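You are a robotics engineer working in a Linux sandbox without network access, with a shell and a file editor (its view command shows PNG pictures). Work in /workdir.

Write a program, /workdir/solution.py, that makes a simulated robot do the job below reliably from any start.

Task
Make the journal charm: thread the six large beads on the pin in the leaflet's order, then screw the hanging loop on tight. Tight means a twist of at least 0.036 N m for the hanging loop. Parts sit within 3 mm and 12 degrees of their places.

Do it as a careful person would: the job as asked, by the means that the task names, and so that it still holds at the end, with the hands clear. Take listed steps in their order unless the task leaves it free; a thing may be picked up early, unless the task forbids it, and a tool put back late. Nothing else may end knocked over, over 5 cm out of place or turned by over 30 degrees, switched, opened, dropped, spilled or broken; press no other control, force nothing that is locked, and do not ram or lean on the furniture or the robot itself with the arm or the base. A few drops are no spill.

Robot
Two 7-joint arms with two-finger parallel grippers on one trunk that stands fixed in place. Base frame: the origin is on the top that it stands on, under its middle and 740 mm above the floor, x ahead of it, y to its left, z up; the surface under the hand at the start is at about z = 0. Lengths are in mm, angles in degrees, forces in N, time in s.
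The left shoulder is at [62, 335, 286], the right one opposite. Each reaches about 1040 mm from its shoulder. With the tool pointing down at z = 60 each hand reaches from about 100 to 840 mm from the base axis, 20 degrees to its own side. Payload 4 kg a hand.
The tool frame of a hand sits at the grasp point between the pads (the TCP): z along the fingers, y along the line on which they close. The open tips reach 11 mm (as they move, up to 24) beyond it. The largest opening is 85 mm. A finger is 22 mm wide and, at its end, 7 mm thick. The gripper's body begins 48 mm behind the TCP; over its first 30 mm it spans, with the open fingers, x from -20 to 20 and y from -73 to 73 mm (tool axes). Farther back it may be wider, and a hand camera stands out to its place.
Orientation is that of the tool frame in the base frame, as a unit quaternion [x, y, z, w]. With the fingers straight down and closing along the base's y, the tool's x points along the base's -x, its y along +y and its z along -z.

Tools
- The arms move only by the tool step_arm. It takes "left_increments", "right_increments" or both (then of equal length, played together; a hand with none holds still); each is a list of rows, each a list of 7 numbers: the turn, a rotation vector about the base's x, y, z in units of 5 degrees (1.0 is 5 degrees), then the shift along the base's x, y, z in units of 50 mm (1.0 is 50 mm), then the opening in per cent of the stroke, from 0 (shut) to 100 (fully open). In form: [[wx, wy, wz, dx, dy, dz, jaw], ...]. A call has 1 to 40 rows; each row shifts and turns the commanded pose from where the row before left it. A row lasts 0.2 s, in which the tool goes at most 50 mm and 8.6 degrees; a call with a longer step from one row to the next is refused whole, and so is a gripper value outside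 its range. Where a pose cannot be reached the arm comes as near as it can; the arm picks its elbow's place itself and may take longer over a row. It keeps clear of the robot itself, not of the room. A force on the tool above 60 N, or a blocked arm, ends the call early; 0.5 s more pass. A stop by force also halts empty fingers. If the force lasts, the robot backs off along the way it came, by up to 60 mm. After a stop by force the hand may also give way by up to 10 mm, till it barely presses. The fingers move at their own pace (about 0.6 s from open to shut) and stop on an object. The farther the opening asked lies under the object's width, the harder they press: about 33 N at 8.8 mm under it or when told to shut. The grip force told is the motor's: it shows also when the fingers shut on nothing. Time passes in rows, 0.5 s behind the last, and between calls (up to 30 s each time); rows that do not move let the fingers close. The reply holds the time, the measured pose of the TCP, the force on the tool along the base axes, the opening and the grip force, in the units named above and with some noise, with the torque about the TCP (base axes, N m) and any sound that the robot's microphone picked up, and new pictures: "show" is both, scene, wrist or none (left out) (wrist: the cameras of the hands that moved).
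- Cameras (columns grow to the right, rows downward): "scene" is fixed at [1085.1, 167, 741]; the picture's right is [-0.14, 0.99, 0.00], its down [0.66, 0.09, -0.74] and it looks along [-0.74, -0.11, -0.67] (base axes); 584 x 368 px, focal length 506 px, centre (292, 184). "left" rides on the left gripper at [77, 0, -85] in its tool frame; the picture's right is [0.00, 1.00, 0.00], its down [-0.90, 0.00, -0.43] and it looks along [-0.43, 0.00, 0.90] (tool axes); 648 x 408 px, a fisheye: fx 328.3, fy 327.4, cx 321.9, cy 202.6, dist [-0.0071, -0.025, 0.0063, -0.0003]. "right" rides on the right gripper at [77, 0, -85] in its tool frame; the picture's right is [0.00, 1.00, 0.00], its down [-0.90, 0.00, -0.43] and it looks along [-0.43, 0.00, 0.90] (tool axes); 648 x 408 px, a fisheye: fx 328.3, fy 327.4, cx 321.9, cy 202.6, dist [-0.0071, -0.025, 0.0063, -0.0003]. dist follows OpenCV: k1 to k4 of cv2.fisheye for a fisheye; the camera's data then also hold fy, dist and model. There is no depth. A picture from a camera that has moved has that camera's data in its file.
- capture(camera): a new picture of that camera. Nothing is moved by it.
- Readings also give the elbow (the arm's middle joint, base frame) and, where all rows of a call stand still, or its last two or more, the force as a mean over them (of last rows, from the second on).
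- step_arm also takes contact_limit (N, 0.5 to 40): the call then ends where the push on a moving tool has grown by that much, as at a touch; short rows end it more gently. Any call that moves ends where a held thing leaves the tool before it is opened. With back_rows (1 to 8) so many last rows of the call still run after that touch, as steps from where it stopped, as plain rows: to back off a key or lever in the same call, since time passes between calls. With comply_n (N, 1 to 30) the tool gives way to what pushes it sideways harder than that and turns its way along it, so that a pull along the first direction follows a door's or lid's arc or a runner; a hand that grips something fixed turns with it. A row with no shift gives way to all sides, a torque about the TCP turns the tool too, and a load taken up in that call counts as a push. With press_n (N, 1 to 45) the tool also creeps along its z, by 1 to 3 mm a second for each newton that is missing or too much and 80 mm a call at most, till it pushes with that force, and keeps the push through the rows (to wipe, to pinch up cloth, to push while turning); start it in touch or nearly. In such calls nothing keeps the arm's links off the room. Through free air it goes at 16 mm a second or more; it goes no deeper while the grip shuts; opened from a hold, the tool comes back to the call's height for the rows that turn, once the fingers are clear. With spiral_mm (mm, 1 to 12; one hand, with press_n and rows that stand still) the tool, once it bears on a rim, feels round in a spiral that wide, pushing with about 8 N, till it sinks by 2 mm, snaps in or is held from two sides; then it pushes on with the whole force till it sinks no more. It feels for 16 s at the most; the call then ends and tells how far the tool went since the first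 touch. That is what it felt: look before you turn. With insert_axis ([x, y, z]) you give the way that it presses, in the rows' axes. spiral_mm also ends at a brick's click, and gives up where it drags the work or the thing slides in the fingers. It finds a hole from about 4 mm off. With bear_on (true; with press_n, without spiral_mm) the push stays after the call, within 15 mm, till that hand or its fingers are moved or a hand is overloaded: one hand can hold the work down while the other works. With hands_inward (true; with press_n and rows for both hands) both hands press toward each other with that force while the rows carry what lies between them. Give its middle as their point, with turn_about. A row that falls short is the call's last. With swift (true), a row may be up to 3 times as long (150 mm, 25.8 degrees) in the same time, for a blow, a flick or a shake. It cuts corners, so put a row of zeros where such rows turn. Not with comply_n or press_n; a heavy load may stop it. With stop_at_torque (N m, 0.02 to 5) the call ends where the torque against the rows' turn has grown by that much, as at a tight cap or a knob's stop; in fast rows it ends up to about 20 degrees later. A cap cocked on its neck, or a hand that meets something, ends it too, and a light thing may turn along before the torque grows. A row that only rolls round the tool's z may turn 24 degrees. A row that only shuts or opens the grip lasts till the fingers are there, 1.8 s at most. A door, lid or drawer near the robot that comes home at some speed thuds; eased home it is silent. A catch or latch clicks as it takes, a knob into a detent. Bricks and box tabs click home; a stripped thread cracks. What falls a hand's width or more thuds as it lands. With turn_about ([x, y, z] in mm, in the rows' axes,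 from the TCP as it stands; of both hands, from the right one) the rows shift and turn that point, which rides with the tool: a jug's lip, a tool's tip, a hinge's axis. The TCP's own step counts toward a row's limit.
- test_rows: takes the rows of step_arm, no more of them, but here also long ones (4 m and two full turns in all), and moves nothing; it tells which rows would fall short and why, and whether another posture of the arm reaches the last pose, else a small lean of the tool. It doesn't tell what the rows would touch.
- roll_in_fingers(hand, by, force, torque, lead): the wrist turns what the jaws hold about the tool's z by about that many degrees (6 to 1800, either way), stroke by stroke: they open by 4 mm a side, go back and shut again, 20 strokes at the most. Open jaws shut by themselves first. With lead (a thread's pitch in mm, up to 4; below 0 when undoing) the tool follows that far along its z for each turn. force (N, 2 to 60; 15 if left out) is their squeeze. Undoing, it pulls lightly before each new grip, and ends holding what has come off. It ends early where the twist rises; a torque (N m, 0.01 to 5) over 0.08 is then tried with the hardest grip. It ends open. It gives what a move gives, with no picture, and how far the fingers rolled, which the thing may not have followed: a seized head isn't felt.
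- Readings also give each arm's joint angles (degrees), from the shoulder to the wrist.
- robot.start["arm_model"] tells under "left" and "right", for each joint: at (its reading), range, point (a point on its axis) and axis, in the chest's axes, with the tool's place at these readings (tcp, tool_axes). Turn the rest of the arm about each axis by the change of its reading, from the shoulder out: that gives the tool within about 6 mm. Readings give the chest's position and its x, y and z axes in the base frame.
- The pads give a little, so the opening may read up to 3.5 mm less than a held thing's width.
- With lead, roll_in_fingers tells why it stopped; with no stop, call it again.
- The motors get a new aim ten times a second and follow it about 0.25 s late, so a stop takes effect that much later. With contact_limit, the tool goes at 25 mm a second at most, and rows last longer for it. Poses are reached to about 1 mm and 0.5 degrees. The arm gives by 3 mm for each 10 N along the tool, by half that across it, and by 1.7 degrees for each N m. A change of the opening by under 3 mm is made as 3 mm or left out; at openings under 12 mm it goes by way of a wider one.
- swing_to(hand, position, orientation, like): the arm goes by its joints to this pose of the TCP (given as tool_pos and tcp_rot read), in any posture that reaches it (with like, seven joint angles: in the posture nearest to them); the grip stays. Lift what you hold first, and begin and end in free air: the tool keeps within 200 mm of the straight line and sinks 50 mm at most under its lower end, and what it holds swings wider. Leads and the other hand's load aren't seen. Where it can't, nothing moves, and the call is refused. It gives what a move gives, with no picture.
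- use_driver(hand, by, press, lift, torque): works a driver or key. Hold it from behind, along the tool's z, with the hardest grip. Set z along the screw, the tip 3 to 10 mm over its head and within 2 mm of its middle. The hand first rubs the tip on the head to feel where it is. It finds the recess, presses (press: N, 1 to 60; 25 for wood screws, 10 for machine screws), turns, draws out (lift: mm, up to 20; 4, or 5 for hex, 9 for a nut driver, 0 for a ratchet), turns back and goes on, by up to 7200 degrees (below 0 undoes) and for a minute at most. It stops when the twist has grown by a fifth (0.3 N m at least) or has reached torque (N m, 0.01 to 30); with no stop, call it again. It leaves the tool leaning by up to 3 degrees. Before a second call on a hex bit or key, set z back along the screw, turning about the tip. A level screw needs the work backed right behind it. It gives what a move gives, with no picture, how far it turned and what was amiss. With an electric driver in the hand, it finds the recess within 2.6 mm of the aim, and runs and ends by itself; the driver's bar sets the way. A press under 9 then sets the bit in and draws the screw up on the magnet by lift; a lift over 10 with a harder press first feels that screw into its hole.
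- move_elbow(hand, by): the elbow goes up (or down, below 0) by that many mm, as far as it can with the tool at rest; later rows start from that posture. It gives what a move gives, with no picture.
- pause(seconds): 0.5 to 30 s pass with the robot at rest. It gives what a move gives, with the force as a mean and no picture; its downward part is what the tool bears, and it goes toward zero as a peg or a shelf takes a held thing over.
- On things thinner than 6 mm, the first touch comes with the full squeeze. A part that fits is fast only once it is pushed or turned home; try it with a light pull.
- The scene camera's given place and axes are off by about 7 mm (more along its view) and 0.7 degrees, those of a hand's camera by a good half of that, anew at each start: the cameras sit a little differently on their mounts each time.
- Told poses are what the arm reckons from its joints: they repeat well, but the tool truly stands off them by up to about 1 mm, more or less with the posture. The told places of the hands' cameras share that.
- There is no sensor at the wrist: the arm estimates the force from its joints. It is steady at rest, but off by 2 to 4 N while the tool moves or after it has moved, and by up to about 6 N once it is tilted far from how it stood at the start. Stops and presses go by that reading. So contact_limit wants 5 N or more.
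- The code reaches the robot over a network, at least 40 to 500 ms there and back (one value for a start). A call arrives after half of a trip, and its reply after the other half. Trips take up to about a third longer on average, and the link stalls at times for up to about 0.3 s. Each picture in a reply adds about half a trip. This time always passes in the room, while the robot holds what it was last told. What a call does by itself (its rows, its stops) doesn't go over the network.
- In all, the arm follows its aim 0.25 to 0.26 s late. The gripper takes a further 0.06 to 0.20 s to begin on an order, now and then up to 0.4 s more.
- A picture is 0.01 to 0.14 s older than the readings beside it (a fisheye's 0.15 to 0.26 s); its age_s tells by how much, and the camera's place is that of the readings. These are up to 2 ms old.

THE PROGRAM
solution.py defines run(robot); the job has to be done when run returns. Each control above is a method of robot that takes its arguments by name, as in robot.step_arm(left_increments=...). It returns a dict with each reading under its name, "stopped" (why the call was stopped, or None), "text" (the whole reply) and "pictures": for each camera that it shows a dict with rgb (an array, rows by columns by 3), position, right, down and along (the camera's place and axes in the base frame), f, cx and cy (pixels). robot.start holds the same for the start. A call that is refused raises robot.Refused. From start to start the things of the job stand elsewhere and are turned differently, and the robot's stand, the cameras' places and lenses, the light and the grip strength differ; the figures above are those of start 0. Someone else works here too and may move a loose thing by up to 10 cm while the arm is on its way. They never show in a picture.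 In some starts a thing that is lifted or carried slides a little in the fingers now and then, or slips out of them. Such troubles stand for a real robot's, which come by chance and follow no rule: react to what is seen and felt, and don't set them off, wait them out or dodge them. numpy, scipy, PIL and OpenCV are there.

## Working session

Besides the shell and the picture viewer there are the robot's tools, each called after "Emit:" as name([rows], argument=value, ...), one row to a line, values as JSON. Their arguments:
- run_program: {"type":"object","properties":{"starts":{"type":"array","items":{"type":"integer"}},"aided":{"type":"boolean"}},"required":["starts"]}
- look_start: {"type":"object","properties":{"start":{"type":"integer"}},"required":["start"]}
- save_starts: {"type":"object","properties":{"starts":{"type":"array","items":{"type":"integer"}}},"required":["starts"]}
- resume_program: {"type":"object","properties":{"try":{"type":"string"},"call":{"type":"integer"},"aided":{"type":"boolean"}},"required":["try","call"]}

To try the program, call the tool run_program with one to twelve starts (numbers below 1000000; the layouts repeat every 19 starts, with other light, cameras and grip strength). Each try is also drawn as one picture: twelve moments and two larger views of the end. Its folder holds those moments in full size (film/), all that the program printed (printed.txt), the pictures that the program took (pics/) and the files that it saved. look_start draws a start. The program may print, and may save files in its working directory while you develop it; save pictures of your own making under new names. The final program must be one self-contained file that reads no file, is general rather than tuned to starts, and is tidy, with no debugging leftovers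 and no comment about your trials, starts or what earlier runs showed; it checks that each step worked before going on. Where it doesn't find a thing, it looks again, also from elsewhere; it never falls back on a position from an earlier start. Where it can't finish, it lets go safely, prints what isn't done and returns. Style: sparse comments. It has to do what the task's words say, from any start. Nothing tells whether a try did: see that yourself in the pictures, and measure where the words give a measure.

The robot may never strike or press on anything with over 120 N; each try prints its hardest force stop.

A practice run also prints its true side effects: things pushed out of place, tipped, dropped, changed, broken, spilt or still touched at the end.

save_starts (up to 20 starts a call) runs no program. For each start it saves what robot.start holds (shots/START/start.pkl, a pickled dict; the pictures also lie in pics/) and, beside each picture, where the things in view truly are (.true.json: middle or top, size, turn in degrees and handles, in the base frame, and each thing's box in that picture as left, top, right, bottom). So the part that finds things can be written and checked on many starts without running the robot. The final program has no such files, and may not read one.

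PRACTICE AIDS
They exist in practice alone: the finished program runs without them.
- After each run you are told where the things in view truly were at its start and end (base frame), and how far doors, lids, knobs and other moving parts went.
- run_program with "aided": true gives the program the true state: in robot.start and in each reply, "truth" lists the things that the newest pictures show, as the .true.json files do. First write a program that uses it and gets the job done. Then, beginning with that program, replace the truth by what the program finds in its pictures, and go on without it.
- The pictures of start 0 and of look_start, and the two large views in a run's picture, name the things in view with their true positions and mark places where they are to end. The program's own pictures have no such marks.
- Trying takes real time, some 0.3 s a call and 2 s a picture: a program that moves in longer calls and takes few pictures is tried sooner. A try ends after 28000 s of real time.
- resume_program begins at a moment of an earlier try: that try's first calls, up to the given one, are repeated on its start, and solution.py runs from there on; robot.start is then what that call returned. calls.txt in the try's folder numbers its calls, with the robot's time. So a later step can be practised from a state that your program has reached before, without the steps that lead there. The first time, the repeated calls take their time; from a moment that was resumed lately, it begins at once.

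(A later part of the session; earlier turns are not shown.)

```bash
cd /workdir; ls; wc -l src/*; cat mk.sh; cat src/a_base.py src/b_room.py
```

```text
__pycache__
ba.py
bind.py
cam0.py
col.py
col1.py
crops.py
data.py
dev.py
dist.py
drop.py
edge.py
ex1.py
ex2.py
ex3.py
ex4.py
ex5.py
exp.py
final_v4.py
fing.py
fing2.py
geo.py
kin0.py
lib0.py
lib1.py
mk.sh
mont.py
pics
rp.py
runs
shots
solution.py
src
src_v1
src_v2
src_v3
src_v4
start0
summ.py
t_a.py
t_b.py
t_c.py
t_d.py
t_e.py
t_f.py
t_g.py
t_h.py
t_i.py
t_j.py
t_k.py
t_l.py
t_m.py
t_n.py
tcal.py
tcap.py
tclose.py
thand.py
tmp_a.png
tonpin.py
tp1.txt
tp11.txt
tp12.txt
tp2.txt
tp3.txt
tp4.txt
tpath.py
tplan.py
trand.py
truth.py
tshape.py
tsurv.py
tteal.py
ttwin.py
v1.py
v2.py
v3.py
v4.py
v5.py
v6.py
v7.py
v8.py
v9.py
  205 src/a_base.py
  289 src/b_room.py
  128 src/c_cam.py
  386 src/d_see.py
   96 src/e_arms.py
  481 src/f_job.py
 1585 total
#!/bin/bash
cd /workdir
cat src/a_base.py src/b_room.py src/c_cam.py src/d_see.py src/e_arms.py src/f_job.py "$@" > solution.py
python -m py_compile solution.py && wc -l solution.py
"""Journal charm: thread six beads on the pin in the leaflet's order, then screw the loop on."""
import copy
import itertools
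from dataclasses import dataclass, field, replace
from functools import cached_property

import cv2
import numpy as np
from scipy.optimize import linear_sum_assignment
from scipy.sparse.csgraph import dijkstra
from scipy.spatial.transform import Rotation

HANDS = ('right', 'left')
SIDE = {'right': 1, 'left': -1}
UP = np.array([0., 0., 1.])

UPPER_ARM, FOREARM, WRIST = 420.8, 314.3, 309.5
JOINT_MIN = np.array([-175, -126, -175, 2, -175, -117, -175.])
JOINT_MAX = np.array([175, 126, 175, 145, 175, 117, 175.])
PARK = np.array([0, -20, 0, 80, 0, 110, 90.])
ELBOW_BULGE = 79.    # of its housing, to the side
STROKE, PAD_HALF = 85., 11.
LENS_PLACE = np.array([77., 0., -85.])
LENS_AXES = Rotation.from_matrix([[0, -.9025, -.4307], [1, 0, 0], [0, -.4307, .9025]]).as_matrix()

PIN_TIP, PIN_COLLAR = 125., 41.
STAND_RADIUS, STAND_TOP = 40., 9.
COASTER_RADIUS, COASTER_TOP = 86.5, 6.
SHEET_HALF, SHEET_DEPTH, SHEET_TOP, SHEET_SLOPE = 210., 193., 265., np.radians(62)
NEAREST_WALL = 415.    # from the base axis: a wall may stand right beside a shoulder


@dataclass(frozen=True)
class Kind:
    name: str
    radius: float
    half: float     # half the length along the hole
    end: float      # radius of the end faces
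    tint: tuple     # log(R/G), log(G/B) and log brightness, all against the table
    has_small_twin: bool = False

    def resembles(self, other):
        return norm(np.subtract(self.tint, other.tint)) < .4


BEADS = [Kind('black bead', 8., 4.5, 6.6, (.02, -.01, -1.1)),
         Kind('teal bead', 8.4, 7., 3.7, (-.95, -.02, -.4), True),
         Kind('cream bead', 9.5, 8., 4.8, (.08, .15, .1)),
         Kind('red bead', 7.5, 7.5, 4.7, (1.1, .07, -.9), True),
         Kind('blue bead', 6.5, 6., 5., (-.22, -.55, -.6)),
         Kind('yellow bead', 7.5, 6., 3.7, (.26, .86, -.3))]
LOOP = Kind('hanging loop', 6., 6., 5.5, (.23, .7, -.5))    # its cap; the ring stands on one end
RING_OFFSET, RING_RADIUS, RING_LENGTH = 11.5, 4.5, 11.
SMALL_BEAD = dict(radius=5., half=4.7, end=2.5)
HOLE_DEPTH = .7     # how far below the end face a hole looks darkest
HOVER, SET_DOWN = 22., 60.    # heights of approach over the pin and over the table


@dataclass
class Thing:
    kind: Kind
    centre: np.ndarray
    axis: np.ndarray = field(default_factory=UP.copy)
    floor: float = 0.


@dataclass
class Grip:
    cost: float
    hand: str = None
    place: np.ndarray = None
    axes: np.ndarray = None
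    flipped: bool = False
    width: float = 0.
    held: np.ndarray = None     # the thing's centre in the tool frame
    axis: np.ndarray = None     # the end that is to be on top, in the tool frame


class Trouble(Exception):
    """A step did not work out; the caller may try it again."""


class Defeat(Exception):
    """Trying again would not help."""


def attempt(step, *arguments, **options):
    """The step's result, or None if it did not work out."""
    try:
        return step(*arguments, **options)
    except Trouble as trouble:
        print('  %s' % trouble)
        return None


# ---------------------------------------------------------------- geometry

def norm(v):
    return np.linalg.norm(v, axis=-1)


def unit(v):
    return v / (norm(v)[..., None] + 1e-12)


def vec(*parts):
    return np.stack(np.broadcast_arrays(*parts), -1).astype(float)


def grid(*axes):
    return np.stack(np.meshgrid(*axes, indexing='ij'), -1).reshape(-1, len(axes))


def heading(degrees):
    a = np.radians(degrees)
    return vec(np.cos(a), np.sin(a), 0)


def turn(axis, degrees):
    a = np.radians(degrees)
    j, k = (axis + 1) % 3, (axis + 2) % 3
    R = np.zeros(np.shape(a) + (3, 3))
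    R[..., axis, axis] = 1
    R[..., j, j] = R[..., k, k] = np.cos(a)
    R[..., k, j], R[..., j, k] = np.sin(a), -np.sin(a)
    return R


def apply(R, v):
    return np.einsum('...ij,...j->...i', R, v)


def attitude(yaw, pitch):
    """Fingers down, closing level; a positive pitch raises the camera's side."""
    return turn(2, yaw) @ np.diag([-1., 1., -1.]) @ turn(1, pitch)


def upright_pitch(axis):
    """The tool's pitch that stands an axis, given in the tool frame, upright."""
    return np.degrees(np.arctan2(axis[..., 0], -axis[..., 2]))


def angle_between(a, b):
    return np.degrees(np.arccos(min(1., abs(a @ b))))


def circle(count):
    return heading(np.arange(count) * 360 / count)


def extent(kind, cosines):
    """How far a thing reaches from its centre in directions with these cosines to its axis."""
    h = np.linspace(0, 1, 5)
    r = np.sqrt(kind.radius ** 2 - (kind.radius ** 2 - kind.end ** 2) * h ** 2)
    c = np.linspace(0, 1, 65)[:, None]
    return np.interp(abs(cosines), c[:, 0], (c * h * kind.half + np.sqrt(1 - c ** 2) * r).max(1))


def tip_reach(width):
    return np.interp(width, [0, 13, 21, 34, 47, 60, STROKE], [24.3, 24.3, 24.2, 23.3, 21.5, 19, 11])


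def shoulder(hand):
    return np.array([60., -330. * SIDE[hand], 285.8])


def forward(hand, q):
    """Elbow, wrist, tool place and tool axes at the joint angles q."""
    s = SIDE[hand]
    R = turn(2, s * q[..., 0]) @ turn(1, q[..., 1])
    elbow = shoulder(hand) + UPPER_ARM * R[..., 2]
    R = R @ turn(2, -s * q[..., 2]) @ turn(1, q[..., 3])
    wrist = elbow + FOREARM * R[..., 2]
    R = R @ turn(2, -s * q[..., 4]) @ turn(1, q[..., 5]) @ turn(2, 180 - s * q[..., 6])
    return elbow, wrist, wrist + WRIST * R[..., 2], R


def inverse(hand, p, R, flipped):
    """Elbow-up joint angles; `flipped` picks the wrist that bends the other way."""
    s = SIDE[hand]
    d = p - WRIST * R[..., 2] - shoulder(hand)
    cosine = (norm(d) ** 2 - UPPER_ARM ** 2 - FOREARM ** 2) / (2 * UPPER_ARM * FOREARM)
    bend = np.arccos(np.clip(cosine, -1, 1))
    lean = np.arctan2(norm(d[..., :2]), d[..., 2])
    lean = lean - np.arctan2(FOREARM * np.sin(bend), UPPER_ARM + FOREARM * np.cos(bend))
    q1, q2, q4 = np.degrees([np.arctan2(d[..., 1], d[..., 0]), lean, bend])
    M = np.swapaxes(turn(2, q1) @ turn(1, q2 + q4), -1, -2) @ R @ turn(2, 180)
    sign = np.where(flipped, -1, 1)
    q5 = np.degrees(np.arctan2(sign * M[..., 1, 2], sign * M[..., 0, 2]))
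    q6 = np.degrees(np.arccos(np.clip(M[..., 2, 2], -1, 1))) * sign
    q7 = np.degrees(np.arctan2(sign * M[..., 2, 1], -sign * M[..., 2, 0]))
    return vec(s * q1, q2, 0, q4, -s * q5, q6, -s * q7)


def joint_distance(a, b):
    return norm((a - b) * [1, 1, 1, 1, 1, 1, .3])


def joint_room(q):
    """Degrees left to the nearest limit; a stretched elbow counts as one."""
    room = np.minimum(q - JOINT_MIN, JOINT_MAX - q)
    room[..., 3] = np.minimum(2 * (JOINT_MAX[3] - q[..., 3]), q[..., 3] - 15)
    return room.min(-1)


# ---------------------------------------------------------------- planning

def hand_spheres(width):
    """Rows of x, y, z and radius in the tool frame."""
    tip, half = tip_reach(width), width / 2
    rows = [(0, 0, z, 46) for z in (-115, -155, -200, -250)]
    rows += [(77, 0, -92, 26), (45, 0, -108, 20), (0, 0, -66, 20)]
    for s in (-1, 1):
        rows += [(x, s * (half + y), tip - 1.5, 1.5) for x in (-9.5, 0, 9.5) for y in (1.5, 5.5)]
        rows += [(x, s * (half + 5), tip - 10, 5) for x in (-6.5, 6.5)]
        rows += [(x, s * (half + 8), tip - 24, 8) for x in (-5, 5)]
        rows += [(0, s * (half + 19), tip - 44, 17), (0, s * 50, -58, 23), (0, s * 30, -88, 34),
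                 (55, s * 25, -175, 28)]
    return np.array(rows, float)


def capsule_distance(points, a, b):
    a, b = np.asarray(a, np.float32), np.asarray(b, np.float32)
    d, along = points - a, b - a
    t = np.clip(d @ along / (along @ along), 0, 1)
    return norm(d - t[..., None] * along)


@dataclass
class Leaflet:
    foot: np.ndarray    # middle of the front edge
    facing: float       # degrees

    def face_point(self, across, up):
        front = heading(self.facing)
        slope = np.sin(SHEET_SLOPE) * UP - np.cos(SHEET_SLOPE) * front
        return self.foot + across[..., None] * np.cross(UP, front) + up[..., None] * slope

    def outline(self):
        across = np.linspace(-1, 1, 9) * (SHEET_HALF + 6)
        face = self.face_point(*grid(across, np.linspace(-8, 305, 5)).T)
        return np.vstack([face, face * [1, 1, 0]])

    def distance(self, points):
        front = heading(self.facing)
        d = points - self.foot
        ahead, z = d @ front, d[..., 2]
        return np.maximum.reduce([abs(d @ np.cross(UP, front)) - SHEET_HALF, z - SHEET_TOP,
                                  ahead * np.sin(SHEET_SLOPE) + z * np.cos(SHEET_SLOPE),
                                  ahead, -ahead - SHEET_DEPTH])

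    def wall_distance(self, points):
        back = -heading(90 * round(self.facing / 90))
        limit = max(self.foot @ back + SHEET_DEPTH - 10, NEAREST_WALL)
        return limit - points @ back


class Room:
    """What is known to stand on the table, and collision-free motion among it."""

    def __init__(self):
        self.leaflet = None
        self.pin = None
        self.stack = []
        self.capped = False
        self.coasters = []
        self.things = {}
        self.clutter = []
        self.joints = {}
        self.dice = np.random.default_rng(0)

    def stack_top(self):
        return PIN_COLLAR + sum(2 * kind.half for kind in self.stack)

    def floor_at(self, point):
        if any(norm(point[:2] - c) < COASTER_RADIUS for c in self.coasters):
            return COASTER_TOP
        on_stand = self.pin is not None and norm(point[:2] - self.pin) < STAND_RADIUS
        return STAND_TOP if on_stand else 0.

    def wall_distance(self, points):
        if self.leaflet is None:
            return np.minimum(points[..., 1] + NEAREST_WALL, 720 - points[..., 0])
        return self.leaflet.wall_distance(points)

    def posts(self, skip, floor):
        """Upright cylinders as (xy, radius, top)."""
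        posts = [(c, COASTER_RADIUS + 1, COASTER_TOP) for c in self.coasters if floor < COASTER_TOP]
        posts += [(c[:2], 8, c[2] + 6) for c in self.clutter]
        for kind, thing in self.things.items():
            if kind is not skip:
                size = 18 if kind is LOOP else kind.radius + 2
                posts.append((thing.centre[:2], size, thing.centre[2] + size))
        if self.pin is not None:
            posts += [(self.pin, STAND_RADIUS + 1, STAND_TOP), (self.pin, 22, 26),
                      (self.pin, 10, self.stack_top() - 1.5), (self.pin, 2, PIN_TIP)]
            if self.capped and skip is not LOOP:
                posts.append((self.pin, 8, PIN_TIP + 21))
        return posts

    def gaps(self, hand, q, width, skip=None, floor=-1., other_joints=PARK):
        """Distances by obstacle and posture: one table for the small things and one for the large ones.

        The fingertips may come down to `floor` if one is given."""
        elbow, wrist, p, R = forward(hand, q)
        spheres = hand_spheres(width)
        t = np.linspace(0, 1, 6)[:, None]
        points = np.concatenate([
            p[:, None] + spheres[:, :3] @ np.swapaxes(R, 1, 2),
            elbow[:, None] + t * (wrist - elbow)[:, None],
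            shoulder(hand) + t[2:5] * (elbow - shoulder(hand))[:, None]], 1).astype(np.float32)
        radii = np.r_[spheres[:, 3], np.full(9, 56)]
        z = points[..., 2]
        # The elbow's gap counts fivefold, so that the usual margins do not rule out an upright arm beside a wall.
        beside_wall = 5 * (self.wall_distance(elbow) - ELBOW_BULGE)

        other = HANDS[hand == HANDS[0]]
        elbow, wrist, p, R = forward(other, other_joints)
        capsules = [(shoulder(other) * [1, 1, 0], shoulder(other), 58), (shoulder(other), elbow, 62),
                    (elbow, wrist, 62), (wrist, p - 60 * R[:, 2], 95),
                    ((0, 0, 0), (0, 0, 50), 55), ((-80, 0, 95), (60, 0, 95), 38), ((0, 0, 100), (-170, 0, 900), 32)]
        large = [capsule_distance(points, a, b) - r for a, b, r in capsules]
        own = capsule_distance(points, shoulder(hand) * [1, 1, 0], shoulder(hand)) - 58
        large.append(np.where(np.arange(len(radii)) < len(spheres), own, np.inf))
        large += [np.where(radii > 20, z, np.inf), self.wall_distance(points), beside_wall[:, None] + radii]
        if self.leaflet is None:
            large.append(np.where(points[..., 0] > 150, z - SHEET_TOP, np.inf))
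        else:
            large.append(self.leaflet.distance(points))
        small = [z + (0 if floor < 0 else 50)]
        for xy, radius, top in self.posts(skip, floor):
            out, over = norm(points[..., :2] - np.float32(xy)) - radius, z - top
            small.append(np.hypot(np.maximum(out, 0), np.maximum(over, 0)) + np.minimum(np.maximum(out, over), 0))
        return [np.array([(gap - radii).min(1) for gap in gaps]) for gaps in (small, large)]

    def clearance(self, *arguments):
        return np.array([table.min(0) for table in self.gaps(*arguments)])

    def rate(self, hand, places, axes, width, margin, skip=None, floor=-1.):
        """Best posture and its cost for runs of poses: places (n, steps, 3), axes (n, 3, 3)."""
        q = inverse(hand, places[None], axes[None, :, None], np.array([False, True])[:, None, None])
        room = joint_room(q).min(-1)
        ok = (room > 5) & (abs(np.diff(q, axis=2)).max((2, 3), initial=0) < 50)
        small, large = gaps = np.full((2,) + ok.shape, -np.inf)
        if ok.any():
            gaps[:, ok] = self.clearance(hand, q[ok].reshape(-1, 7), width, skip, floor) \
                .reshape(2, -1, places.shape[1]).min(2)
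        first = q[:, :, 0]
        cost = (.4 * np.maximum(25 - room, 0) + 2 * np.maximum(margin + 4 - small, 0) + .25 * np.maximum(45 - large, 0)
                + .2 * np.maximum(20 - abs(q[..., 5]).min(-1), 0) + .02 * abs(first[..., 4])
                + .025 * joint_distance(first, self.joints[hand]))
        cost[(small < margin) | (large < 8)] = np.inf
        best = cost.argmin(0), np.arange(len(places))
        return first[best], cost[best]

    def path(self, hand, goal, width):
        """Postures to swing through, over or round whatever is in the way."""
        def gaps(q):
            return np.vstack(self.gaps(hand, q, width, other_joints=self.joints[HANDS[hand == HANDS[0]]]))

        def lifted(q):
            _, _, p, R = forward(hand, q)
            ways = inverse(hand, p + np.array([40, 90, 150, 230, 320])[:, None] * UP, R, q[5] < 0)
            return ways[joint_room(ways) > 2]

        def free(a, b):
            q = np.linspace(a, b, int(abs(b - a).max() / 1.2) + 2)
            near_ends = (end_gaps[:, None] - 1 + .8 * joint_distance(q[:, None], ends)).min(2)
            return (gaps(q) >= np.minimum(margin, near_ends)).all()

        ends = np.array([self.joints[hand], goal])
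        end_gaps = gaps(ends)
        high = [(ends[:, 0].mean(), q2, 0, 90 - q2, 0, 90, ends[:, 6].mean()) for q2 in (15, -10)]
        plain = np.vstack([ends, lifted(ends[0]), lifted(goal), high])
        a, b = self.dice.choice(plain, (2, 300))
        more = a + self.dice.random((300, 1)) * (b - a) + self.dice.normal(0, (20, 15, 0, 15, 40, 30, 30), (300, 7))
        for margin, count in ((25, 0), (10, 0), (10, 300)):
            nodes = np.vstack([plain, more[(joint_room(more) > 5) & (gaps(more).min(0) > 25)]]) if count else plain
            lengths, checked = 15 + joint_distance(nodes[:, None], nodes) ** 1.1, set()
            for _ in range(400):
                following = dijkstra(lengths, indices=1, return_predecessors=True)[1]
                if following[0] < 0:
                    break
                legs = [(0, following[0])]
                while legs[-1][1] != 1:
                    legs.append((legs[-1][1], following[legs[-1][1]]))
                blocked = next((leg for leg in legs if leg not in checked and not free(*nodes[list(leg)])), None)
                if blocked is None:
                    return [q for i, j in legs for q in np.linspace(
                        nodes[i], nodes[j], int(abs(nodes[j] - nodes[i])[:6].max() / 50) + 2)[1:]]
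                checked.update(legs[:legs.index(blocked)])
                lengths[blocked] = lengths[blocked[::-1]] = np.inf
        raise Trouble('no free way for the %s arm' % hand)

    def viewpoint(self, target, distances, width, hands=HANDS, yaws=range(0, 360, 15), pitches=(0, 13, 25)):
        """A hand and posture from which the target is in the open part of the picture."""
        yaw, pitch, far = grid(yaws, pitches, distances).T
        R = attitude(yaw, pitch)
        p = target - apply(R, LENS_PLACE + far[:, None] * unit(np.array([-.24, 0, 1])))
        found = []
        for hand in hands:
            q, cost = self.rate(hand, p[:, None], R, width, 18)
            cost += .15 * abs(far - distances[0]) + .05 * abs(pitch - pitches[0])
            if self.leaflet is not None:
                lens = p + R @ LENS_PLACE
                sight = target + np.linspace(0, 1, 12)[:, None, None] * (lens - target)
                cost += 30 * (self.leaflet.distance(sight).min(0) < 0)
            found.append((cost.min(), hand, q[cost.argmin()]))
        cost, hand, q = min(found, key=lambda f: f[0])
        if not np.isfinite(cost):
            raise Trouble('no place to look from')
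        return hand, q

    def threading_poses(self, hand, kind, held, pitch, yaws=np.arange(0, 360, 15.)):
        """Postures and costs, by yaw, for a thing at `held` in the tool frame above the pin."""
        R = attitude(yaws, pitch)
        over = np.r_[self.pin, PIN_TIP + kind.half] - R @ held
        depth = 4 if kind is LOOP else 2 * kind.half + 4
        places = over[:, None] + np.array([[0, 0, HOVER], [0, 0, -depth]])
        return self.rate(hand, places, R, 2 * kind.radius + 8, .3, kind)

    def resting_place(self, thing, grip):
        """A posture above a clear spot of the table, where the gripped thing can be set down and retaken well."""
        spots = grid(np.arange(175, 626, 25), np.arange(-275, 276, 25), [0])
        clear = np.min([norm(spots[:, :2] - xy) - radius for xy, radius, _ in self.posts(None, 0)], 0)
        clear = np.minimum(clear, self.leaflet.distance(spots) / 2)
        bother = .4 * np.maximum(55 - clear, 0) + .04 * norm(spots[:, :2] - self.pin)
        i, yaw = grid(np.argsort(bother)[:24], np.arange(0, 360, 30)).T
        R = attitude(yaw, upright_pitch(UP @ grip.axes))
        p = spots[i] + (grip.place[2] - thing.floor) * UP
        steps = np.array([SET_DOWN, SET_DOWN / 2, 0])[:, None] * UP
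        q, cost = self.rate(grip.hand, p[:, None] + steps, R, grip.width, .2, floor=0.)
        cost += bother[i]
        choices = [n for n in cost.reshape(-1, 12).argmin(0) * 12 + np.arange(12) if np.isfinite(cost[n])]
        if not choices:
            raise Trouble('no clear spot on the table')
        retake = [min(self.grips(Thing(thing.kind, p[n] + R[n] @ grip.held, R[n] @ grip.axis)).cost, 99)
                  for n in choices]
        return q[choices[np.argmin(cost[choices] + retake)]]

    def grips(self, thing, hands=HANDS, thread=True):
        """The best way to take a thing; with `thread`, so that it can then be held with its hole upright."""
        kind, upright = thing.kind, abs(thing.axis[2]) > np.cos(np.radians(4))
        if upright:
            yaws = np.arange(0, 360, 7.5)
        else:
            loose = (0, 20, 90, 160, 180, 200, 270, 340) if kind is LOOP else np.arange(0, 360, 7.5)
            offsets = (0, 180) if thread else loose
            yaws = np.degrees(np.arctan2(thing.axis[1], thing.axis[0])) + np.array(offsets)
        slides = (0, 3, -3, 6, -6) + (() if thread else (8.5, -8.5))
        yaw, pitch, slide, gap, lift = grid(yaws, (0, 15, -15, 30, -30), slides, (7, 3.5), (0, 5.5)).T
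        R = attitude(yaw, pitch)
        axis = apply(np.swapaxes(R, 1, 2), thing.axis)
        ring = RING_LENGTH / 2 * axis[:, 1].round() * (kind is LOOP)
        widths = 2 * (kind.radius + gap + abs(ring))
        sin, cos = np.sin(np.radians(pitch)), np.cos(np.radians(pitch))
        rise = thing.centre[2] - thing.floor - (1.2 + lift)
        if kind is LOOP and upright:
            rise -= 1.5
        # The centre lies `deep` behind the finger's end; a leaning finger holds it nearer to its low corner.
        inset = np.where(pitch == 0, PAD_HALF, np.minimum(rise / (abs(sin) + cos), PAD_HALF))
        x = np.where(pitch == 0, slide, -np.sign(pitch) * (PAD_HALF - inset))
        deep = (rise - inset * abs(sin)) / cos
        held = vec(x, -ring, tip_reach(2 * kind.radius) - deep)
        p = thing.centre - apply(R, held)
        if kind is not LOOP:
            axis[abs(upright_pitch(axis) - 20) > 90] *= -1
        tilt = upright_pitch(axis) * thread
        base = .35 * abs(pitch) + .7 * abs(slide) + 2 * (gap < 5) + 8 * np.maximum(3.2 - deep, 0)
        base += .25 * np.maximum(-tilt, 0) + 4 * (lift > 0) + 8 * abs(axis[:, 1])
        base[(deep < np.where(thread | (pitch != 0), 1.2, -1)) | ((pitch != 0) & (slide != 0))] = np.inf
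        best, later = Grip(np.inf), {}
        steps = np.array([0, 12, 35, 70])[:, None] * UP
        for level in np.unique(np.ceil(base[np.isfinite(base)] / 3)):
            if 3 * (level - 1) > best.cost:
                break
            for hand, width in itertools.product(hands, np.unique(widths)):
                chosen = np.flatnonzero((np.ceil(base / 3) == level) & (widths == width))
                if not len(chosen):
                    continue
                q, cost = self.rate(hand, p[chosen, None] + steps, R[chosen], width, .2, kind, thing.floor)
                cost += base[chosen]
                for n in np.argsort(cost):
                    i = chosen[n]
                    if cost[n] >= best.cost:
                        break
                    key = hand, *held[i], round(tilt[i] / 5)
                    if key not in later:
                        later[key] = self.threading_poses(hand, kind, held[i], tilt[i])[1].min() if thread else 0
                    if cost[n] + later[key] < best.cost:
                        best = Grip(cost[n] + later[key], hand, p[i], R[i], q[n, 5] < 0, width, held[i], axis[i])
        return best
```

```bash
cd /workdir; cat src/e_arms.py
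```

```text
# ---------------------------------------------------------------- motion

class Arms:
    def __init__(self, robot, room):
        self.robot, self.room = robot, room
        self.state = {}
        self.note(robot.start)
        self.aim = {hand: self.pose(hand) for hand in HANDS}
        self.opening = {hand: min(self.width(hand), STROKE) for hand in HANDS}
        self.cameras = {hand: Camera(hand) for hand in HANDS}

    def note(self, reply):
        self.state.update(reply)
        self.room.joints = {hand: np.array(self.state[hand + '_joint angles'], float) for hand in HANDS}
        return reply

    def call(self, control, **arguments):
        try:
            return self.note(getattr(self.robot, control)(**arguments))
        except self.robot.Refused as refusal:
            raise Trouble(str(refusal))

    def pose(self, hand):
        return (np.array(self.state[hand + '_tool_pos'], float),
                Rotation.from_quat(self.state[hand + '_tcp_rot']).as_matrix())

    def width(self, hand):
        return self.state[hand + '_gripper_width']

    def squeeze(self, hand):
        return self.state[hand + '_grip_force']

    def shift(self, hand, to=None, opening=None, step=25., rest=0, **options):
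        """A straight move without a turn; returns why it was stopped, or None."""
        start, R = self.aim[hand]
        to = start if to is None else np.asarray(to, float)
        if opening is not None:
            self.opening[hand] = float(np.clip(opening, 0, STROKE))
        jaw = min(100., 100 * self.opening[hand] / STROKE)
        count = min(int(np.ceil(norm(to - start) / step)), 40 - rest)
        rows = [[0, 0, 0, *map(float, (to - start) / count / 50), jaw] for _ in range(count)]
        rows += [[0, 0, 0, 0, 0, 0, jaw]] * max(rest, 1 - count)
        stopped = self.call('step_arm', **{hand + '_increments': rows}, **options)['stopped']
        self.aim[hand] = (self.pose(hand)[0] if stopped else to, R)
        return stopped

    def look(self, hand, to=None, opening=None):
        stopped = self.shift(hand, to, opening, rest=2, show='wrist')
        if stopped:
            raise Trouble(stopped)
        pictures = self.state.get('pictures') or self.call('capture', camera=hand)['pictures']
        return View(pictures[hand], self.pose(hand)[0], self.width(hand), self.cameras[hand])

    def rise(self, hand, height):
        place = self.aim[hand][0]
        if place[2] < height:
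            self.shift(hand, np.r_[place[:2], height])

    def swing(self, hand, q, splits=2):
        _, _, p, R = forward(hand, q)
        try:
            stopped = self.call('swing_to', hand=hand, position=p.tolist(), like=q.tolist(),
                                orientation=Rotation.from_matrix(R).as_quat().tolist())['stopped']
        except Trouble:
            if not splits:
                raise
            self.swing(hand, (self.room.joints[hand] + q) / 2, splits - 1)
            return self.swing(hand, q, splits - 1)
        self.aim[hand] = (p, R)
        if stopped or norm(self.pose(hand)[0] - p) > 8:
            self.aim[hand] = self.pose(hand)
            raise Trouble(stopped or 'the %s arm fell short' % hand)

    def move(self, hand, goal):
        for q in self.room.path(hand, goal, self.width(hand)):
            self.swing(hand, q)

    def park(self, hand):
        if abs(self.room.joints[hand] - PARK).max() > 3:
            self.move(hand, PARK)

    def travel(self, hand, goal):
        """Swing to a posture, with the other arm out of the way."""
        self.park(HANDS[hand == HANDS[0]])
        self.move(hand, goal)

    def can_reach(self, hand, to):
        """Whether a straight move there keeps clear of everything."""
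        start, R = self.aim[hand]
        q = inverse(hand, np.linspace(start, to, 6), R, self.room.joints[hand][5] < 0)
        smooth = abs(np.diff(q, axis=0)).max() < 20 and joint_room(q).min() > 3
        return smooth and self.room.clearance(hand, q, self.width(hand))[:, 1:].min() > 6
```

```bash
cd /workdir; cat src/f_job.py
```

```text
# ---------------------------------------------------------------- the job

SURVEY = {'right': ((300, -110, 0), (350, -60, 180), (580, -20, 180),    # the lens's x, y and the hand's yaw
                    (250, -170, 270), (520, -120, 270), (420, -50, 90)),
          'left': ((300, 170, 0), (330, 150, 180), (580, 130, 180),
                   (250, 150, 90), (520, 150, 90), (420, 50, 270))}
PROBE_STEP = 1.6
PROBES = (((0, 0), (1, 0), (-1, 0), (0, 1), (0, -1), (2, 0), (-2, 0)),
          ((0, 0), (1, 1), (-1, 1), (1, -1), (-1, -1), (0, 2), (0, -2)),
          ((0, 0), (2, 1), (-2, 1), (2, -1), (-2, -1)))
LOOKING_WIDTH, FIRM_GRIP = 34., 12.
CAP_GRIP_HEIGHT, CAP_OPENING = 148.5, 24.
TWIST, THREAD_PITCH, LEAST_TURN = .06, .45, 900


class Job:
    def __init__(self, robot):
        self.room = Room()
        self.arms = Arms(robot, self.room)
        self.order = None
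        self.hand = HANDS[0]
        self.load = None        # the thing in the fingers, and its grip
        self.doubted = []       # (kind, place) that did not bear a close look
        self.pin_fixes = []
        self.attempts = 0
        self.vain_searches = 0
        self.turned = 0         # degrees that the loop has been screwed
        self.restarted = False

    def loose(self):
        return [kind for kind in BEADS if kind not in self.room.stack] + [LOOP] * (not self.room.capped)

    def retry(self, count, step, *arguments):
        for _ in range(count - 1):
            try:
                return step(*arguments)
            except Trouble as trouble:
                print('  %s' % trouble)
                self.recover()
        return step(*arguments)

    def recover(self):
        """Leave the hand empty and above the work."""
        place = self.arms.aim[self.hand][0]
        if place[2] < 70:
            self.arms.rise(self.hand, 80)
        elif self.room.pin is not None and norm(place[:2] - self.room.pin) < 35:
            self.arms.rise(self.hand, PIN_TIP + 55)
        if self.load and self.holding():
            self.retry_put_down()
        self.load = None

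    # ------------------------------------------------------------ looking

    def view(self, target, distances, **choices):
        self.hand, q = self.room.viewpoint(target, distances, LOOKING_WIDTH, **choices)
        if abs(self.arms.opening[self.hand] - LOOKING_WIDTH) > 10:
            self.arms.shift(self.hand, opening=LOOKING_WIDTH)
        self.arms.travel(self.hand, q)
        return self.arms.look(self.hand)

    def sweep(self, hand, stations):
        views = []
        for x, y, yaw in stations:
            R = attitude(yaw, 25)
            self.arms.travel(hand, inverse(hand, np.array([x, y, 450]) - R @ LENS_PLACE, R, False))
            views.append(self.arms.look(hand, opening=STROKE))
        calibrate(views)
        return views

    def survey(self, count):
        room = self.room
        room.leaflet, room.pin, room.things, room.clutter = None, None, {}, []
        for hand in HANDS:
            self.arms.rise(hand, 400)
        for hand in HANDS:
            attempt(self.arms.park, hand)
        views = [view for hand in HANDS for view in self.sweep(hand, SURVEY[hand][:count])]
        room.leaflet = find_leaflet(views, room)
        room.pin = find_stand(views, room)
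        if room.leaflet is None or room.pin is None:
            raise Trouble('the leaflet or the stand was not found')
        room.coasters = find_coasters(views, room, (400, 0), 480)
        self.notice(views, (400, 0), 440, 2)

    def read_leaflet(self):
        leaflet = self.room.leaflet
        for aside in (0, 30, -30):
            view = attempt(self.view, leaflet.face_point(*np.array([0., 160.])), (420, 470, 370, 320),
                           yaws=leaflet.facing + 180 + aside + np.arange(-20, 21, 10), pitches=(-25, -15, -5))
            self.order = view and read_order(view, leaflet)
            if self.order:
                return print('order: ' + ', '.join(kind.name for kind in self.order))
        raise Trouble('the leaflet could not be read')

    def views_around(self, target, distances, enough):
        views, first = [], self.room.dice.uniform(0, 360)
        for yaw in first + np.array([0, 90, 180, 270]):
            view = attempt(self.view, target, distances, yaws=yaw + np.arange(-30, 31, 10), pitches=(-30, -15, 0))
            views += [view] if view else []
            if len(views) == enough:
                break
        if not views:
            raise Trouble('no view from the side')
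        return views

    def locate_pin(self):
        place = find_pin(self.views_around(np.r_[self.room.pin, 90], (200, 240), 4), self.room.pin)
        if place is None:
            raise Trouble('the pin was not seen on its stand')
        self.room.pin = place

    def notice(self, views, middle, reach, step, wanted=None):
        """Bring the things and the clutter up to date; only the wanted or a lost thing may turn up elsewhere."""
        def near(point, places, distance=14):
            return any(norm(point[:2] - place[:2]) < distance for place in places)

        room = self.room
        found = Chart(views, room, middle, reach, step, 9).parts(sorted(self.loose(), key=lambda k: k is not wanted))
        last = room.things.pop(wanted, None)
        for kind, candidates in found.items():
            if kind in room.things:
                continue
            taken = [thing.centre for thing in room.things.values()] + [p for k, p in self.doubted if k is kind]
            fitting = [(score + .2 * (kind is wanted and last is not None and near(point, [last.centre])), point)
                       for score, point in candidates
                       if score > (.5 if kind.has_small_twin and near(point, room.clutter) else .33)
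                       and not near(point, taken)]
            if fitting:
                point = max(fitting, key=lambda f: f[0])[1]
                floor = room.floor_at(point)
                room.things[kind] = Thing(kind, np.r_[point[:2], floor + kind.half], floor=floor)
        known = [thing.centre for thing in room.things.values()]
        room.clutter = [point for point in room.clutter if not near(point, known, 10)]
        for kind, candidates in found.items():
            for score, point in candidates:
                if score > (.2 if kind.has_small_twin else .5) and not near(point, known + room.clutter):
                    room.clutter.append(np.r_[point[:2], room.floor_at(point) + 6])

    def forget(self, kind):
        """No longer trust which is which among the things of this colour."""
        for other in [k for k in self.room.things if k.resembles(kind)]:
            self.room.clutter.append(self.room.things.pop(other).centre)

    def look_for(self, kind, target, distances):
        view = self.view(target, distances)
        self.notice([view], target, distances[0] * .7, distances[0] / 190, kind)
        return view

    def find(self, kind):
        """A near view of the thing, wherever it now is."""
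        room = self.room
        start = room.things[kind].centre if kind in room.things else self.arms.aim[self.hand][0] * [1, 1, 0]
        stations = grid((100, 330, 560, 790), (-320, -100, 120, 340), [0]) + room.dice.uniform(-70, 70, 3) * [1, 1, 0]
        stations = stations[(room.leaflet.distance(stations) > 20) & (room.leaflet.wall_distance(stations) > 40)]
        for station in [None, start, *stations[np.argsort(norm(stations - start))]]:
            if station is not None:
                attempt(self.look_for, kind, station, (380, 430, 330))
            for _ in range(3):
                if kind not in room.things:
                    break
                target = room.things[kind].centre
                view = self.look_for(kind, target, (220, 260, 300))
                if kind in room.things and norm(room.things[kind].centre - target) < 25:
                    return view
        self.doubted = []
        self.forget(kind)
        self.vain_searches += 1
        raise (Trouble if self.vain_searches < 4 else Defeat)('the %s was not found' % kind.name)

    def inspect(self, kind, closely):
        """Find the thing and measure how it lies."""
        room = self.room
        views = [self.find(kind)]
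        thing = room.things[kind]
        ground = np.r_[thing.centre[:2], thing.floor]
        axis, plainness = find_axis(views, kind, ground)
        if closely or plainness < .5 or (kind is not LOOP and axis[2] < 1):
            views += self.views_around(thing.centre, (170, 200), 4)
            axis, plainness = find_axis(views, kind, ground)
        centre, filled, fit = find_centre(views, kind, resting(kind, ground, axis), axis)
        if filled < .28 or is_small(views, kind, ground, fit) or is_loop(views, kind, ground, fit):
            self.doubted.append((kind, ground))
            self.forget(kind)
            raise Trouble('that was not the %s' % kind.name)
        room.things[kind] = Thing(kind, centre, axis, thing.floor)
        return room.things[kind]

    # ------------------------------------------------------------ handling

    def holding(self):
        arms, hand = self.arms, self.hand
        return arms.width(hand) > arms.opening[hand] + 1 and arms.squeeze(hand) > 4

    def check_hold(self):
        if not self.holding():
            raise Trouble('the %s is not in the fingers' % self.load[0].kind.name)

    def measure_from_above(self, thing, grip):
        """The thing as the gripping hand sees it; next to a coaster's edge a second view tells what it lies on."""
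        arms, room, kind = self.arms, self.room, thing.kind
        views, above = [arms.look(grip.hand, opening=grip.width)], arms.aim[grip.hand][0]
        floors = {room.floor_at(thing.centre + offset) for offset in 5 * circle(8)} | {thing.floor}
        if len(floors) > 1:
            aside = [to for to in above + 55 * circle(8) if arms.can_reach(grip.hand, to)]
            if aside:
                views.append(arms.look(grip.hand, min(aside, key=lambda to: to @ grip.axes[:, 0])))
                arms.shift(grip.hand, above)
        fits = {floor: find_centre(views, kind, thing.centre + (floor - thing.floor) * UP, thing.axis)
                for floor in floors}
        floor = max(fits, key=lambda f: fits[f][2] + .1 * (f == thing.floor))
        centre, filled, _ = fits[floor]
        if filled < .15:
            raise Trouble('the %s has moved' % kind.name)
        return Thing(kind, centre, thing.axis, floor)

    def pick(self, thing, grip, thread):
        arms, room, kind = self.arms, self.room, thing.kind
        hand = self.hand = grip.hand
        if arms.opening[hand] != grip.width:
            arms.shift(hand, opening=grip.width)
        for last in (False, True):
            arms.travel(hand, inverse(hand, grip.place + 45 * UP, grip.axes, grip.flipped))
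            before, thing = thing, self.measure_from_above(thing, grip)
            room.things[kind] = thing
            grip.place = grip.place + thing.centre - before.centre
            if thing.floor == before.floor and norm(thing.centre - before.centre) < 2.5:
                break
            grip = room.grips(thing, (hand,), thread)
            if last or grip.hand is None:
                raise Trouble('the %s is not where it was' % kind.name)
        arms.shift(hand, grip.place + 14 * UP)
        if arms.shift(hand, grip.place, step=3, contact_limit=8) and arms.aim[hand][0][2] > grip.place[2] + 2:
            raise Trouble('the fingers met something beside the %s' % kind.name)
        view = arms.look(hand)
        centre, filled, fit = find_centre([view], kind, thing.centre, thing.axis)
        if filled < .1 and fit < 1:
            raise Trouble('the %s has moved' % kind.name)
        if filled < .3 or norm(centre - thing.centre) > 2.5:
            centre = thing.centre
        grip.held = view.to_tool((centre + thing.centre) / 2) * [1, 0, 1]
        arms.shift(hand, opening=2 * min(extent(kind, grip.axis[1]), kind.radius) - 5, rest=2)
        if arms.squeeze(hand) < FIRM_GRIP:
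            arms.shift(hand, opening=0, rest=2)
        if not self.holding():
            arms.shift(hand, opening=grip.width)
            raise Trouble('the %s was missed' % kind.name)
        self.load = thing, grip
        del room.things[kind]
        arms.shift(hand, grip.place + 70 * UP, step=12)
        self.check_hold()

    def put_down(self):
        arms, room, hand = self.arms, self.room, self.hand
        thing, grip = self.load
        arms.travel(hand, room.resting_place(thing, grip))
        above, R = arms.aim[hand]
        arms.shift(hand, above - (SET_DOWN - 15) * UP)
        arms.shift(hand, above - (SET_DOWN - .3) * UP, step=2, contact_limit=7)
        centre = arms.pose(hand)[0] + R @ grip.held
        arms.shift(hand, opening=grip.width, rest=2)
        self.load = None
        room.things[thing.kind] = Thing(thing.kind, centre)
        arms.shift(hand, above)

    def retry_put_down(self):
        for _ in range(3):
            try:
                return self.put_down()
            except Trouble as trouble:
                print('  %s' % trouble)
                if not self.load or not self.holding():
                    return
        raise Trouble('the %s could not be set down' % self.load[0].kind.name)

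    def go_over_pin(self):
        thing, grip = self.load
        postures, costs = self.room.threading_poses(self.hand, thing.kind, grip.held, upright_pitch(grip.axis))
        for i in np.argsort(costs)[:min(4, np.isfinite(costs).sum())]:
            try:
                return self.arms.travel(self.hand, postures[i])
            except Trouble as trouble:
                print('  %s' % trouble)
                self.check_hold()
        raise Trouble('no way to hold the %s over the pin' % thing.kind.name)

    def side_steps(self):
        """Places to the left and right from which the pin shows past the fingers."""
        above, R = self.arms.aim[self.hand]
        back = -55 * max(R[2, 0], 0) * R[:, 2] * [1, 1, 0]
        for sign in (1, -1):
            choices = [above + back + sign * aside * R[:, 1] for aside in (40, 28)]
            yield next((to for to in choices if self.arms.can_reach(self.hand, to)), None)

    def take_aim(self):
        """The pin's place as this posture sees it; the grip is corrected for any slide."""
        arms, room, hand = self.arms, self.room, self.hand
        thing, grip = self.load
        above = arms.aim[hand][0]
        views = [arms.look(hand, to) for to in list(self.side_steps()) if to is not None]
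        views.append(arms.look(hand, above))
        self.check_hold()
        pin, fit = refine_pin(views, room)
        if fit < .6 or norm(pin - room.pin) > 4:
            pin = room.pin
        elif abs(upright_pitch(grip.axis)) < 35:
            self.pin_fixes.append(pin)
            room.pin = np.mean(self.pin_fixes, 0)
        grip.held, grip.axis = find_in_hand(views, thing.kind, grip.held, grip.axis)
        return pin

    def insert(self, pin, probes):
        """Feel for the hole; on success the pin is in it, and the place of first entry is returned."""
        arms, hand = self.arms, self.hand
        thing, grip = self.load
        kind, R = thing.kind, arms.aim[hand][1]
        entry = np.r_[pin, PIN_TIP] - R @ (grip.held - kind.half * grip.axis)
        depth, enough = (4.5, 2.) if kind is LOOP else (2 * kind.half + 4, 5.)
        for place in entry + PROBE_STEP * np.array(probes) @ [np.cross(UP, R[:, 1]), R[:, 1]]:
            arms.shift(hand, place + 5 * UP, step=4, contact_limit=8)
            arms.shift(hand, place - depth * UP, step=1, contact_limit=6)
            self.check_hold()
            if place[2] - arms.pose(hand)[0][2] > enough:
                return place
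            arms.shift(hand, place + 5 * UP)
        arms.shift(hand, entry + HOVER * UP)
        return None

    def release_on_pin(self, entry):
        """Guide a bead down as far as the hand has room, and let go."""
        arms, room, hand = self.arms, self.room, self.hand
        kind, (place, R) = self.load[0].kind, arms.aim[hand]
        width = 2 * kind.radius + 8
        depths = np.arange(entry[2] - place[2] + 2, PIN_TIP - room.stack_top() - 3, 2.)
        if kind is not LOOP and len(depths) and depths[0] > 2 * kind.half + 5:
            q = inverse(hand, entry - depths[:, None] * UP, R, room.joints[hand][5] < 0)
            small, large = room.clearance(hand, q, width, kind)
            depths = depths[np.cumprod((small > 2) & (large > 8) & (joint_room(q) > 3)) > 0]
            if len(depths):
                arms.shift(hand, entry - depths[-1] * UP, step=4, contact_limit=8)
        arms.shift(hand, opening=width, rest=2)
        self.load = None
        arms.shift(hand, entry + (HOVER + 20 * (kind is LOOP)) * UP)

    def on_pin(self, kind):
        """Whether the thing sits on top of the stack; if the hand can't tell from where it is, it looks again."""
        room = self.room
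        centre = np.r_[room.pin, room.stack_top() + kind.half + 3 * (kind is LOOP)]
        room.capped = kind is LOOP
        seen = shows(self.arms.look(self.hand), kind, centre) \
            or any(shows(view, kind, centre) for view in self.views_around(centre, (190, 230), 2))
        room.capped &= seen
        return seen

    def fetch(self, kind):
        """Take the thing; if it lies awkwardly, move it to a clear spot first."""
        room = self.room
        thing = self.inspect(kind, self.attempts > 2)
        grip = room.grips(thing)
        if grip.cost > 30 and (self.attempts < 5 or grip.hand is None):
            handier = room.grips(thing, thread=False)
            if handier.cost + 15 < grip.cost:
                self.pick(thing, handier, False)
                self.retry_put_down()
                thing = self.inspect(kind, False)
                grip = room.grips(thing)
        if grip.hand is None:
            raise Trouble('no way to take the %s' % kind.name)
        self.pick(thing, grip, True)
        width = self.arms.width(self.hand)
        if abs(width - 2 * kind.radius) > 2.2:
            raise Trouble('the fingers hold %.0f mm, which is not the width of the %s' % (width, kind.name))

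    def thread(self):
        thing, grip = self.load
        for probes in PROBES:
            self.go_over_pin()
            pin = self.take_aim()
            if abs(grip.axis[1]) > .35:
                raise Trouble('the %s sits askew in the fingers' % thing.kind.name)
            if angle_between(self.arms.aim[self.hand][1] @ grip.axis, UP) < 22:
                entry = self.insert(pin, probes)
                if entry is not None:
                    return self.release_on_pin(entry)
        raise Trouble('the hole of the %s was not found' % thing.kind.name)

    def mount(self, kind):
        room = self.room
        self.attempts += 1
        if kind in room.things or not self.on_pin(kind):
            self.fetch(kind)
            self.thread()
            if not self.on_pin(kind):
                raise Trouble('the %s is not on the pin' % kind.name)
        if kind is not LOOP:
            room.stack.append(kind)
        print('%s is on the pin' % kind.name)

    def thread_on(self, kind):
        self.attempts = self.vain_searches = 0
        self.retry(10, self.mount, kind)

    def roll(self, degrees, force):
        """Turn the loop; returns whether its twist rose to the torque asked for, and how far the fingers rolled."""
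        arms, hand = self.arms, self.hand
        reply = arms.call('roll_in_fingers', hand=hand, by=degrees, force=force, torque=TWIST,
                          lead=float(np.copysign(THREAD_PITCH, degrees)))
        arms.aim[hand], arms.opening[hand] = arms.pose(hand), min(arms.width(hand), STROKE)
        stopped = reply['stopped'] or ''
        if 'nothing' in stopped:
            self.room.capped = False
            raise Trouble('the fingers missed the loop')
        return 'twist' in stopped, abs(reply['fingers rolled'])

    def reach_loop(self, place):
        arms, yaws = self.arms, np.arange(0, 360, 15.)
        places = np.tile([place + 35 * UP, place], (len(yaws), 1, 1))
        plans = [(cost + .03 * abs(q[6]), hand, q) for hand in HANDS
                 for q, cost in zip(*self.room.rate(hand, places, attitude(yaws, 0), CAP_OPENING, .3, LOOP))]
        cost, hand, q = min(plans, key=lambda plan: plan[0])
        if not np.isfinite(cost):
            raise Trouble('no way to reach the loop from above')
        self.hand = hand
        arms.travel(hand, q)
        arms.shift(hand, opening=CAP_OPENING)
        if arms.shift(hand, place, step=3, contact_limit=8):
            raise Trouble('the fingers met the loop')

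    def tighten(self):
        arms, room = self.arms, self.room
        if not room.capped:
            self.turned = 0
            self.thread_on(LOOP)
        place = np.r_[room.pin, CAP_GRIP_HEIGHT]
        self.reach_loop(place)
        tight = False
        for _ in range(10):
            arms.shift(self.hand, place - min(3, self.turned * THREAD_PITCH / 360) * UP)
            bound, rolled = self.roll(450, 15 if self.turned < 2700 else 30)
            self.turned += rolled
            tight = bound and rolled < 30
            if tight:
                break
        if tight and self.turned < LEAST_TURN and not self.restarted:
            print('  the thread binds early; starting it anew')
            self.roll(-self.turned - 120, 15)
            arms.shift(self.hand, place, step=1, contact_limit=6)
            self.turned, self.restarted, tight = 0, True, False
        arms.shift(self.hand, opening=CAP_OPENING + 2, rest=2)
        arms.shift(self.hand, place + 40 * UP)
        if not (self.on_pin(LOOP) and tight):
            raise Trouble('the loop is not tight')
        print('hanging loop is tight')

    def take_stock(self, stations):
        self.survey(stations)
        self.retry(2, self.read_leaflet)
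        self.retry(3, self.locate_pin)
        return True

    def work(self):
        if not attempt(self.take_stock, 3):
            self.retry(2, self.take_stock, 6)
        for kind in self.order + [LOOP]:
            self.thread_on(kind)
        self.retry(4, self.tighten)

    def finish(self):
        attempt(self.recover)
        for hand in HANDS:
            attempt(self.arms.park, hand)


def run(robot):
    job = Job(robot)
    try:
        job.work()
    except (Trouble, Defeat) as trouble:
        left = ['thread the ' + kind.name for kind in job.order or BEADS if kind not in job.room.stack]
        print('stopped: %s. Not done: %s' % (trouble, ', '.join(left + ['screw the hanging loop on tight'])))
    job.finish()
```

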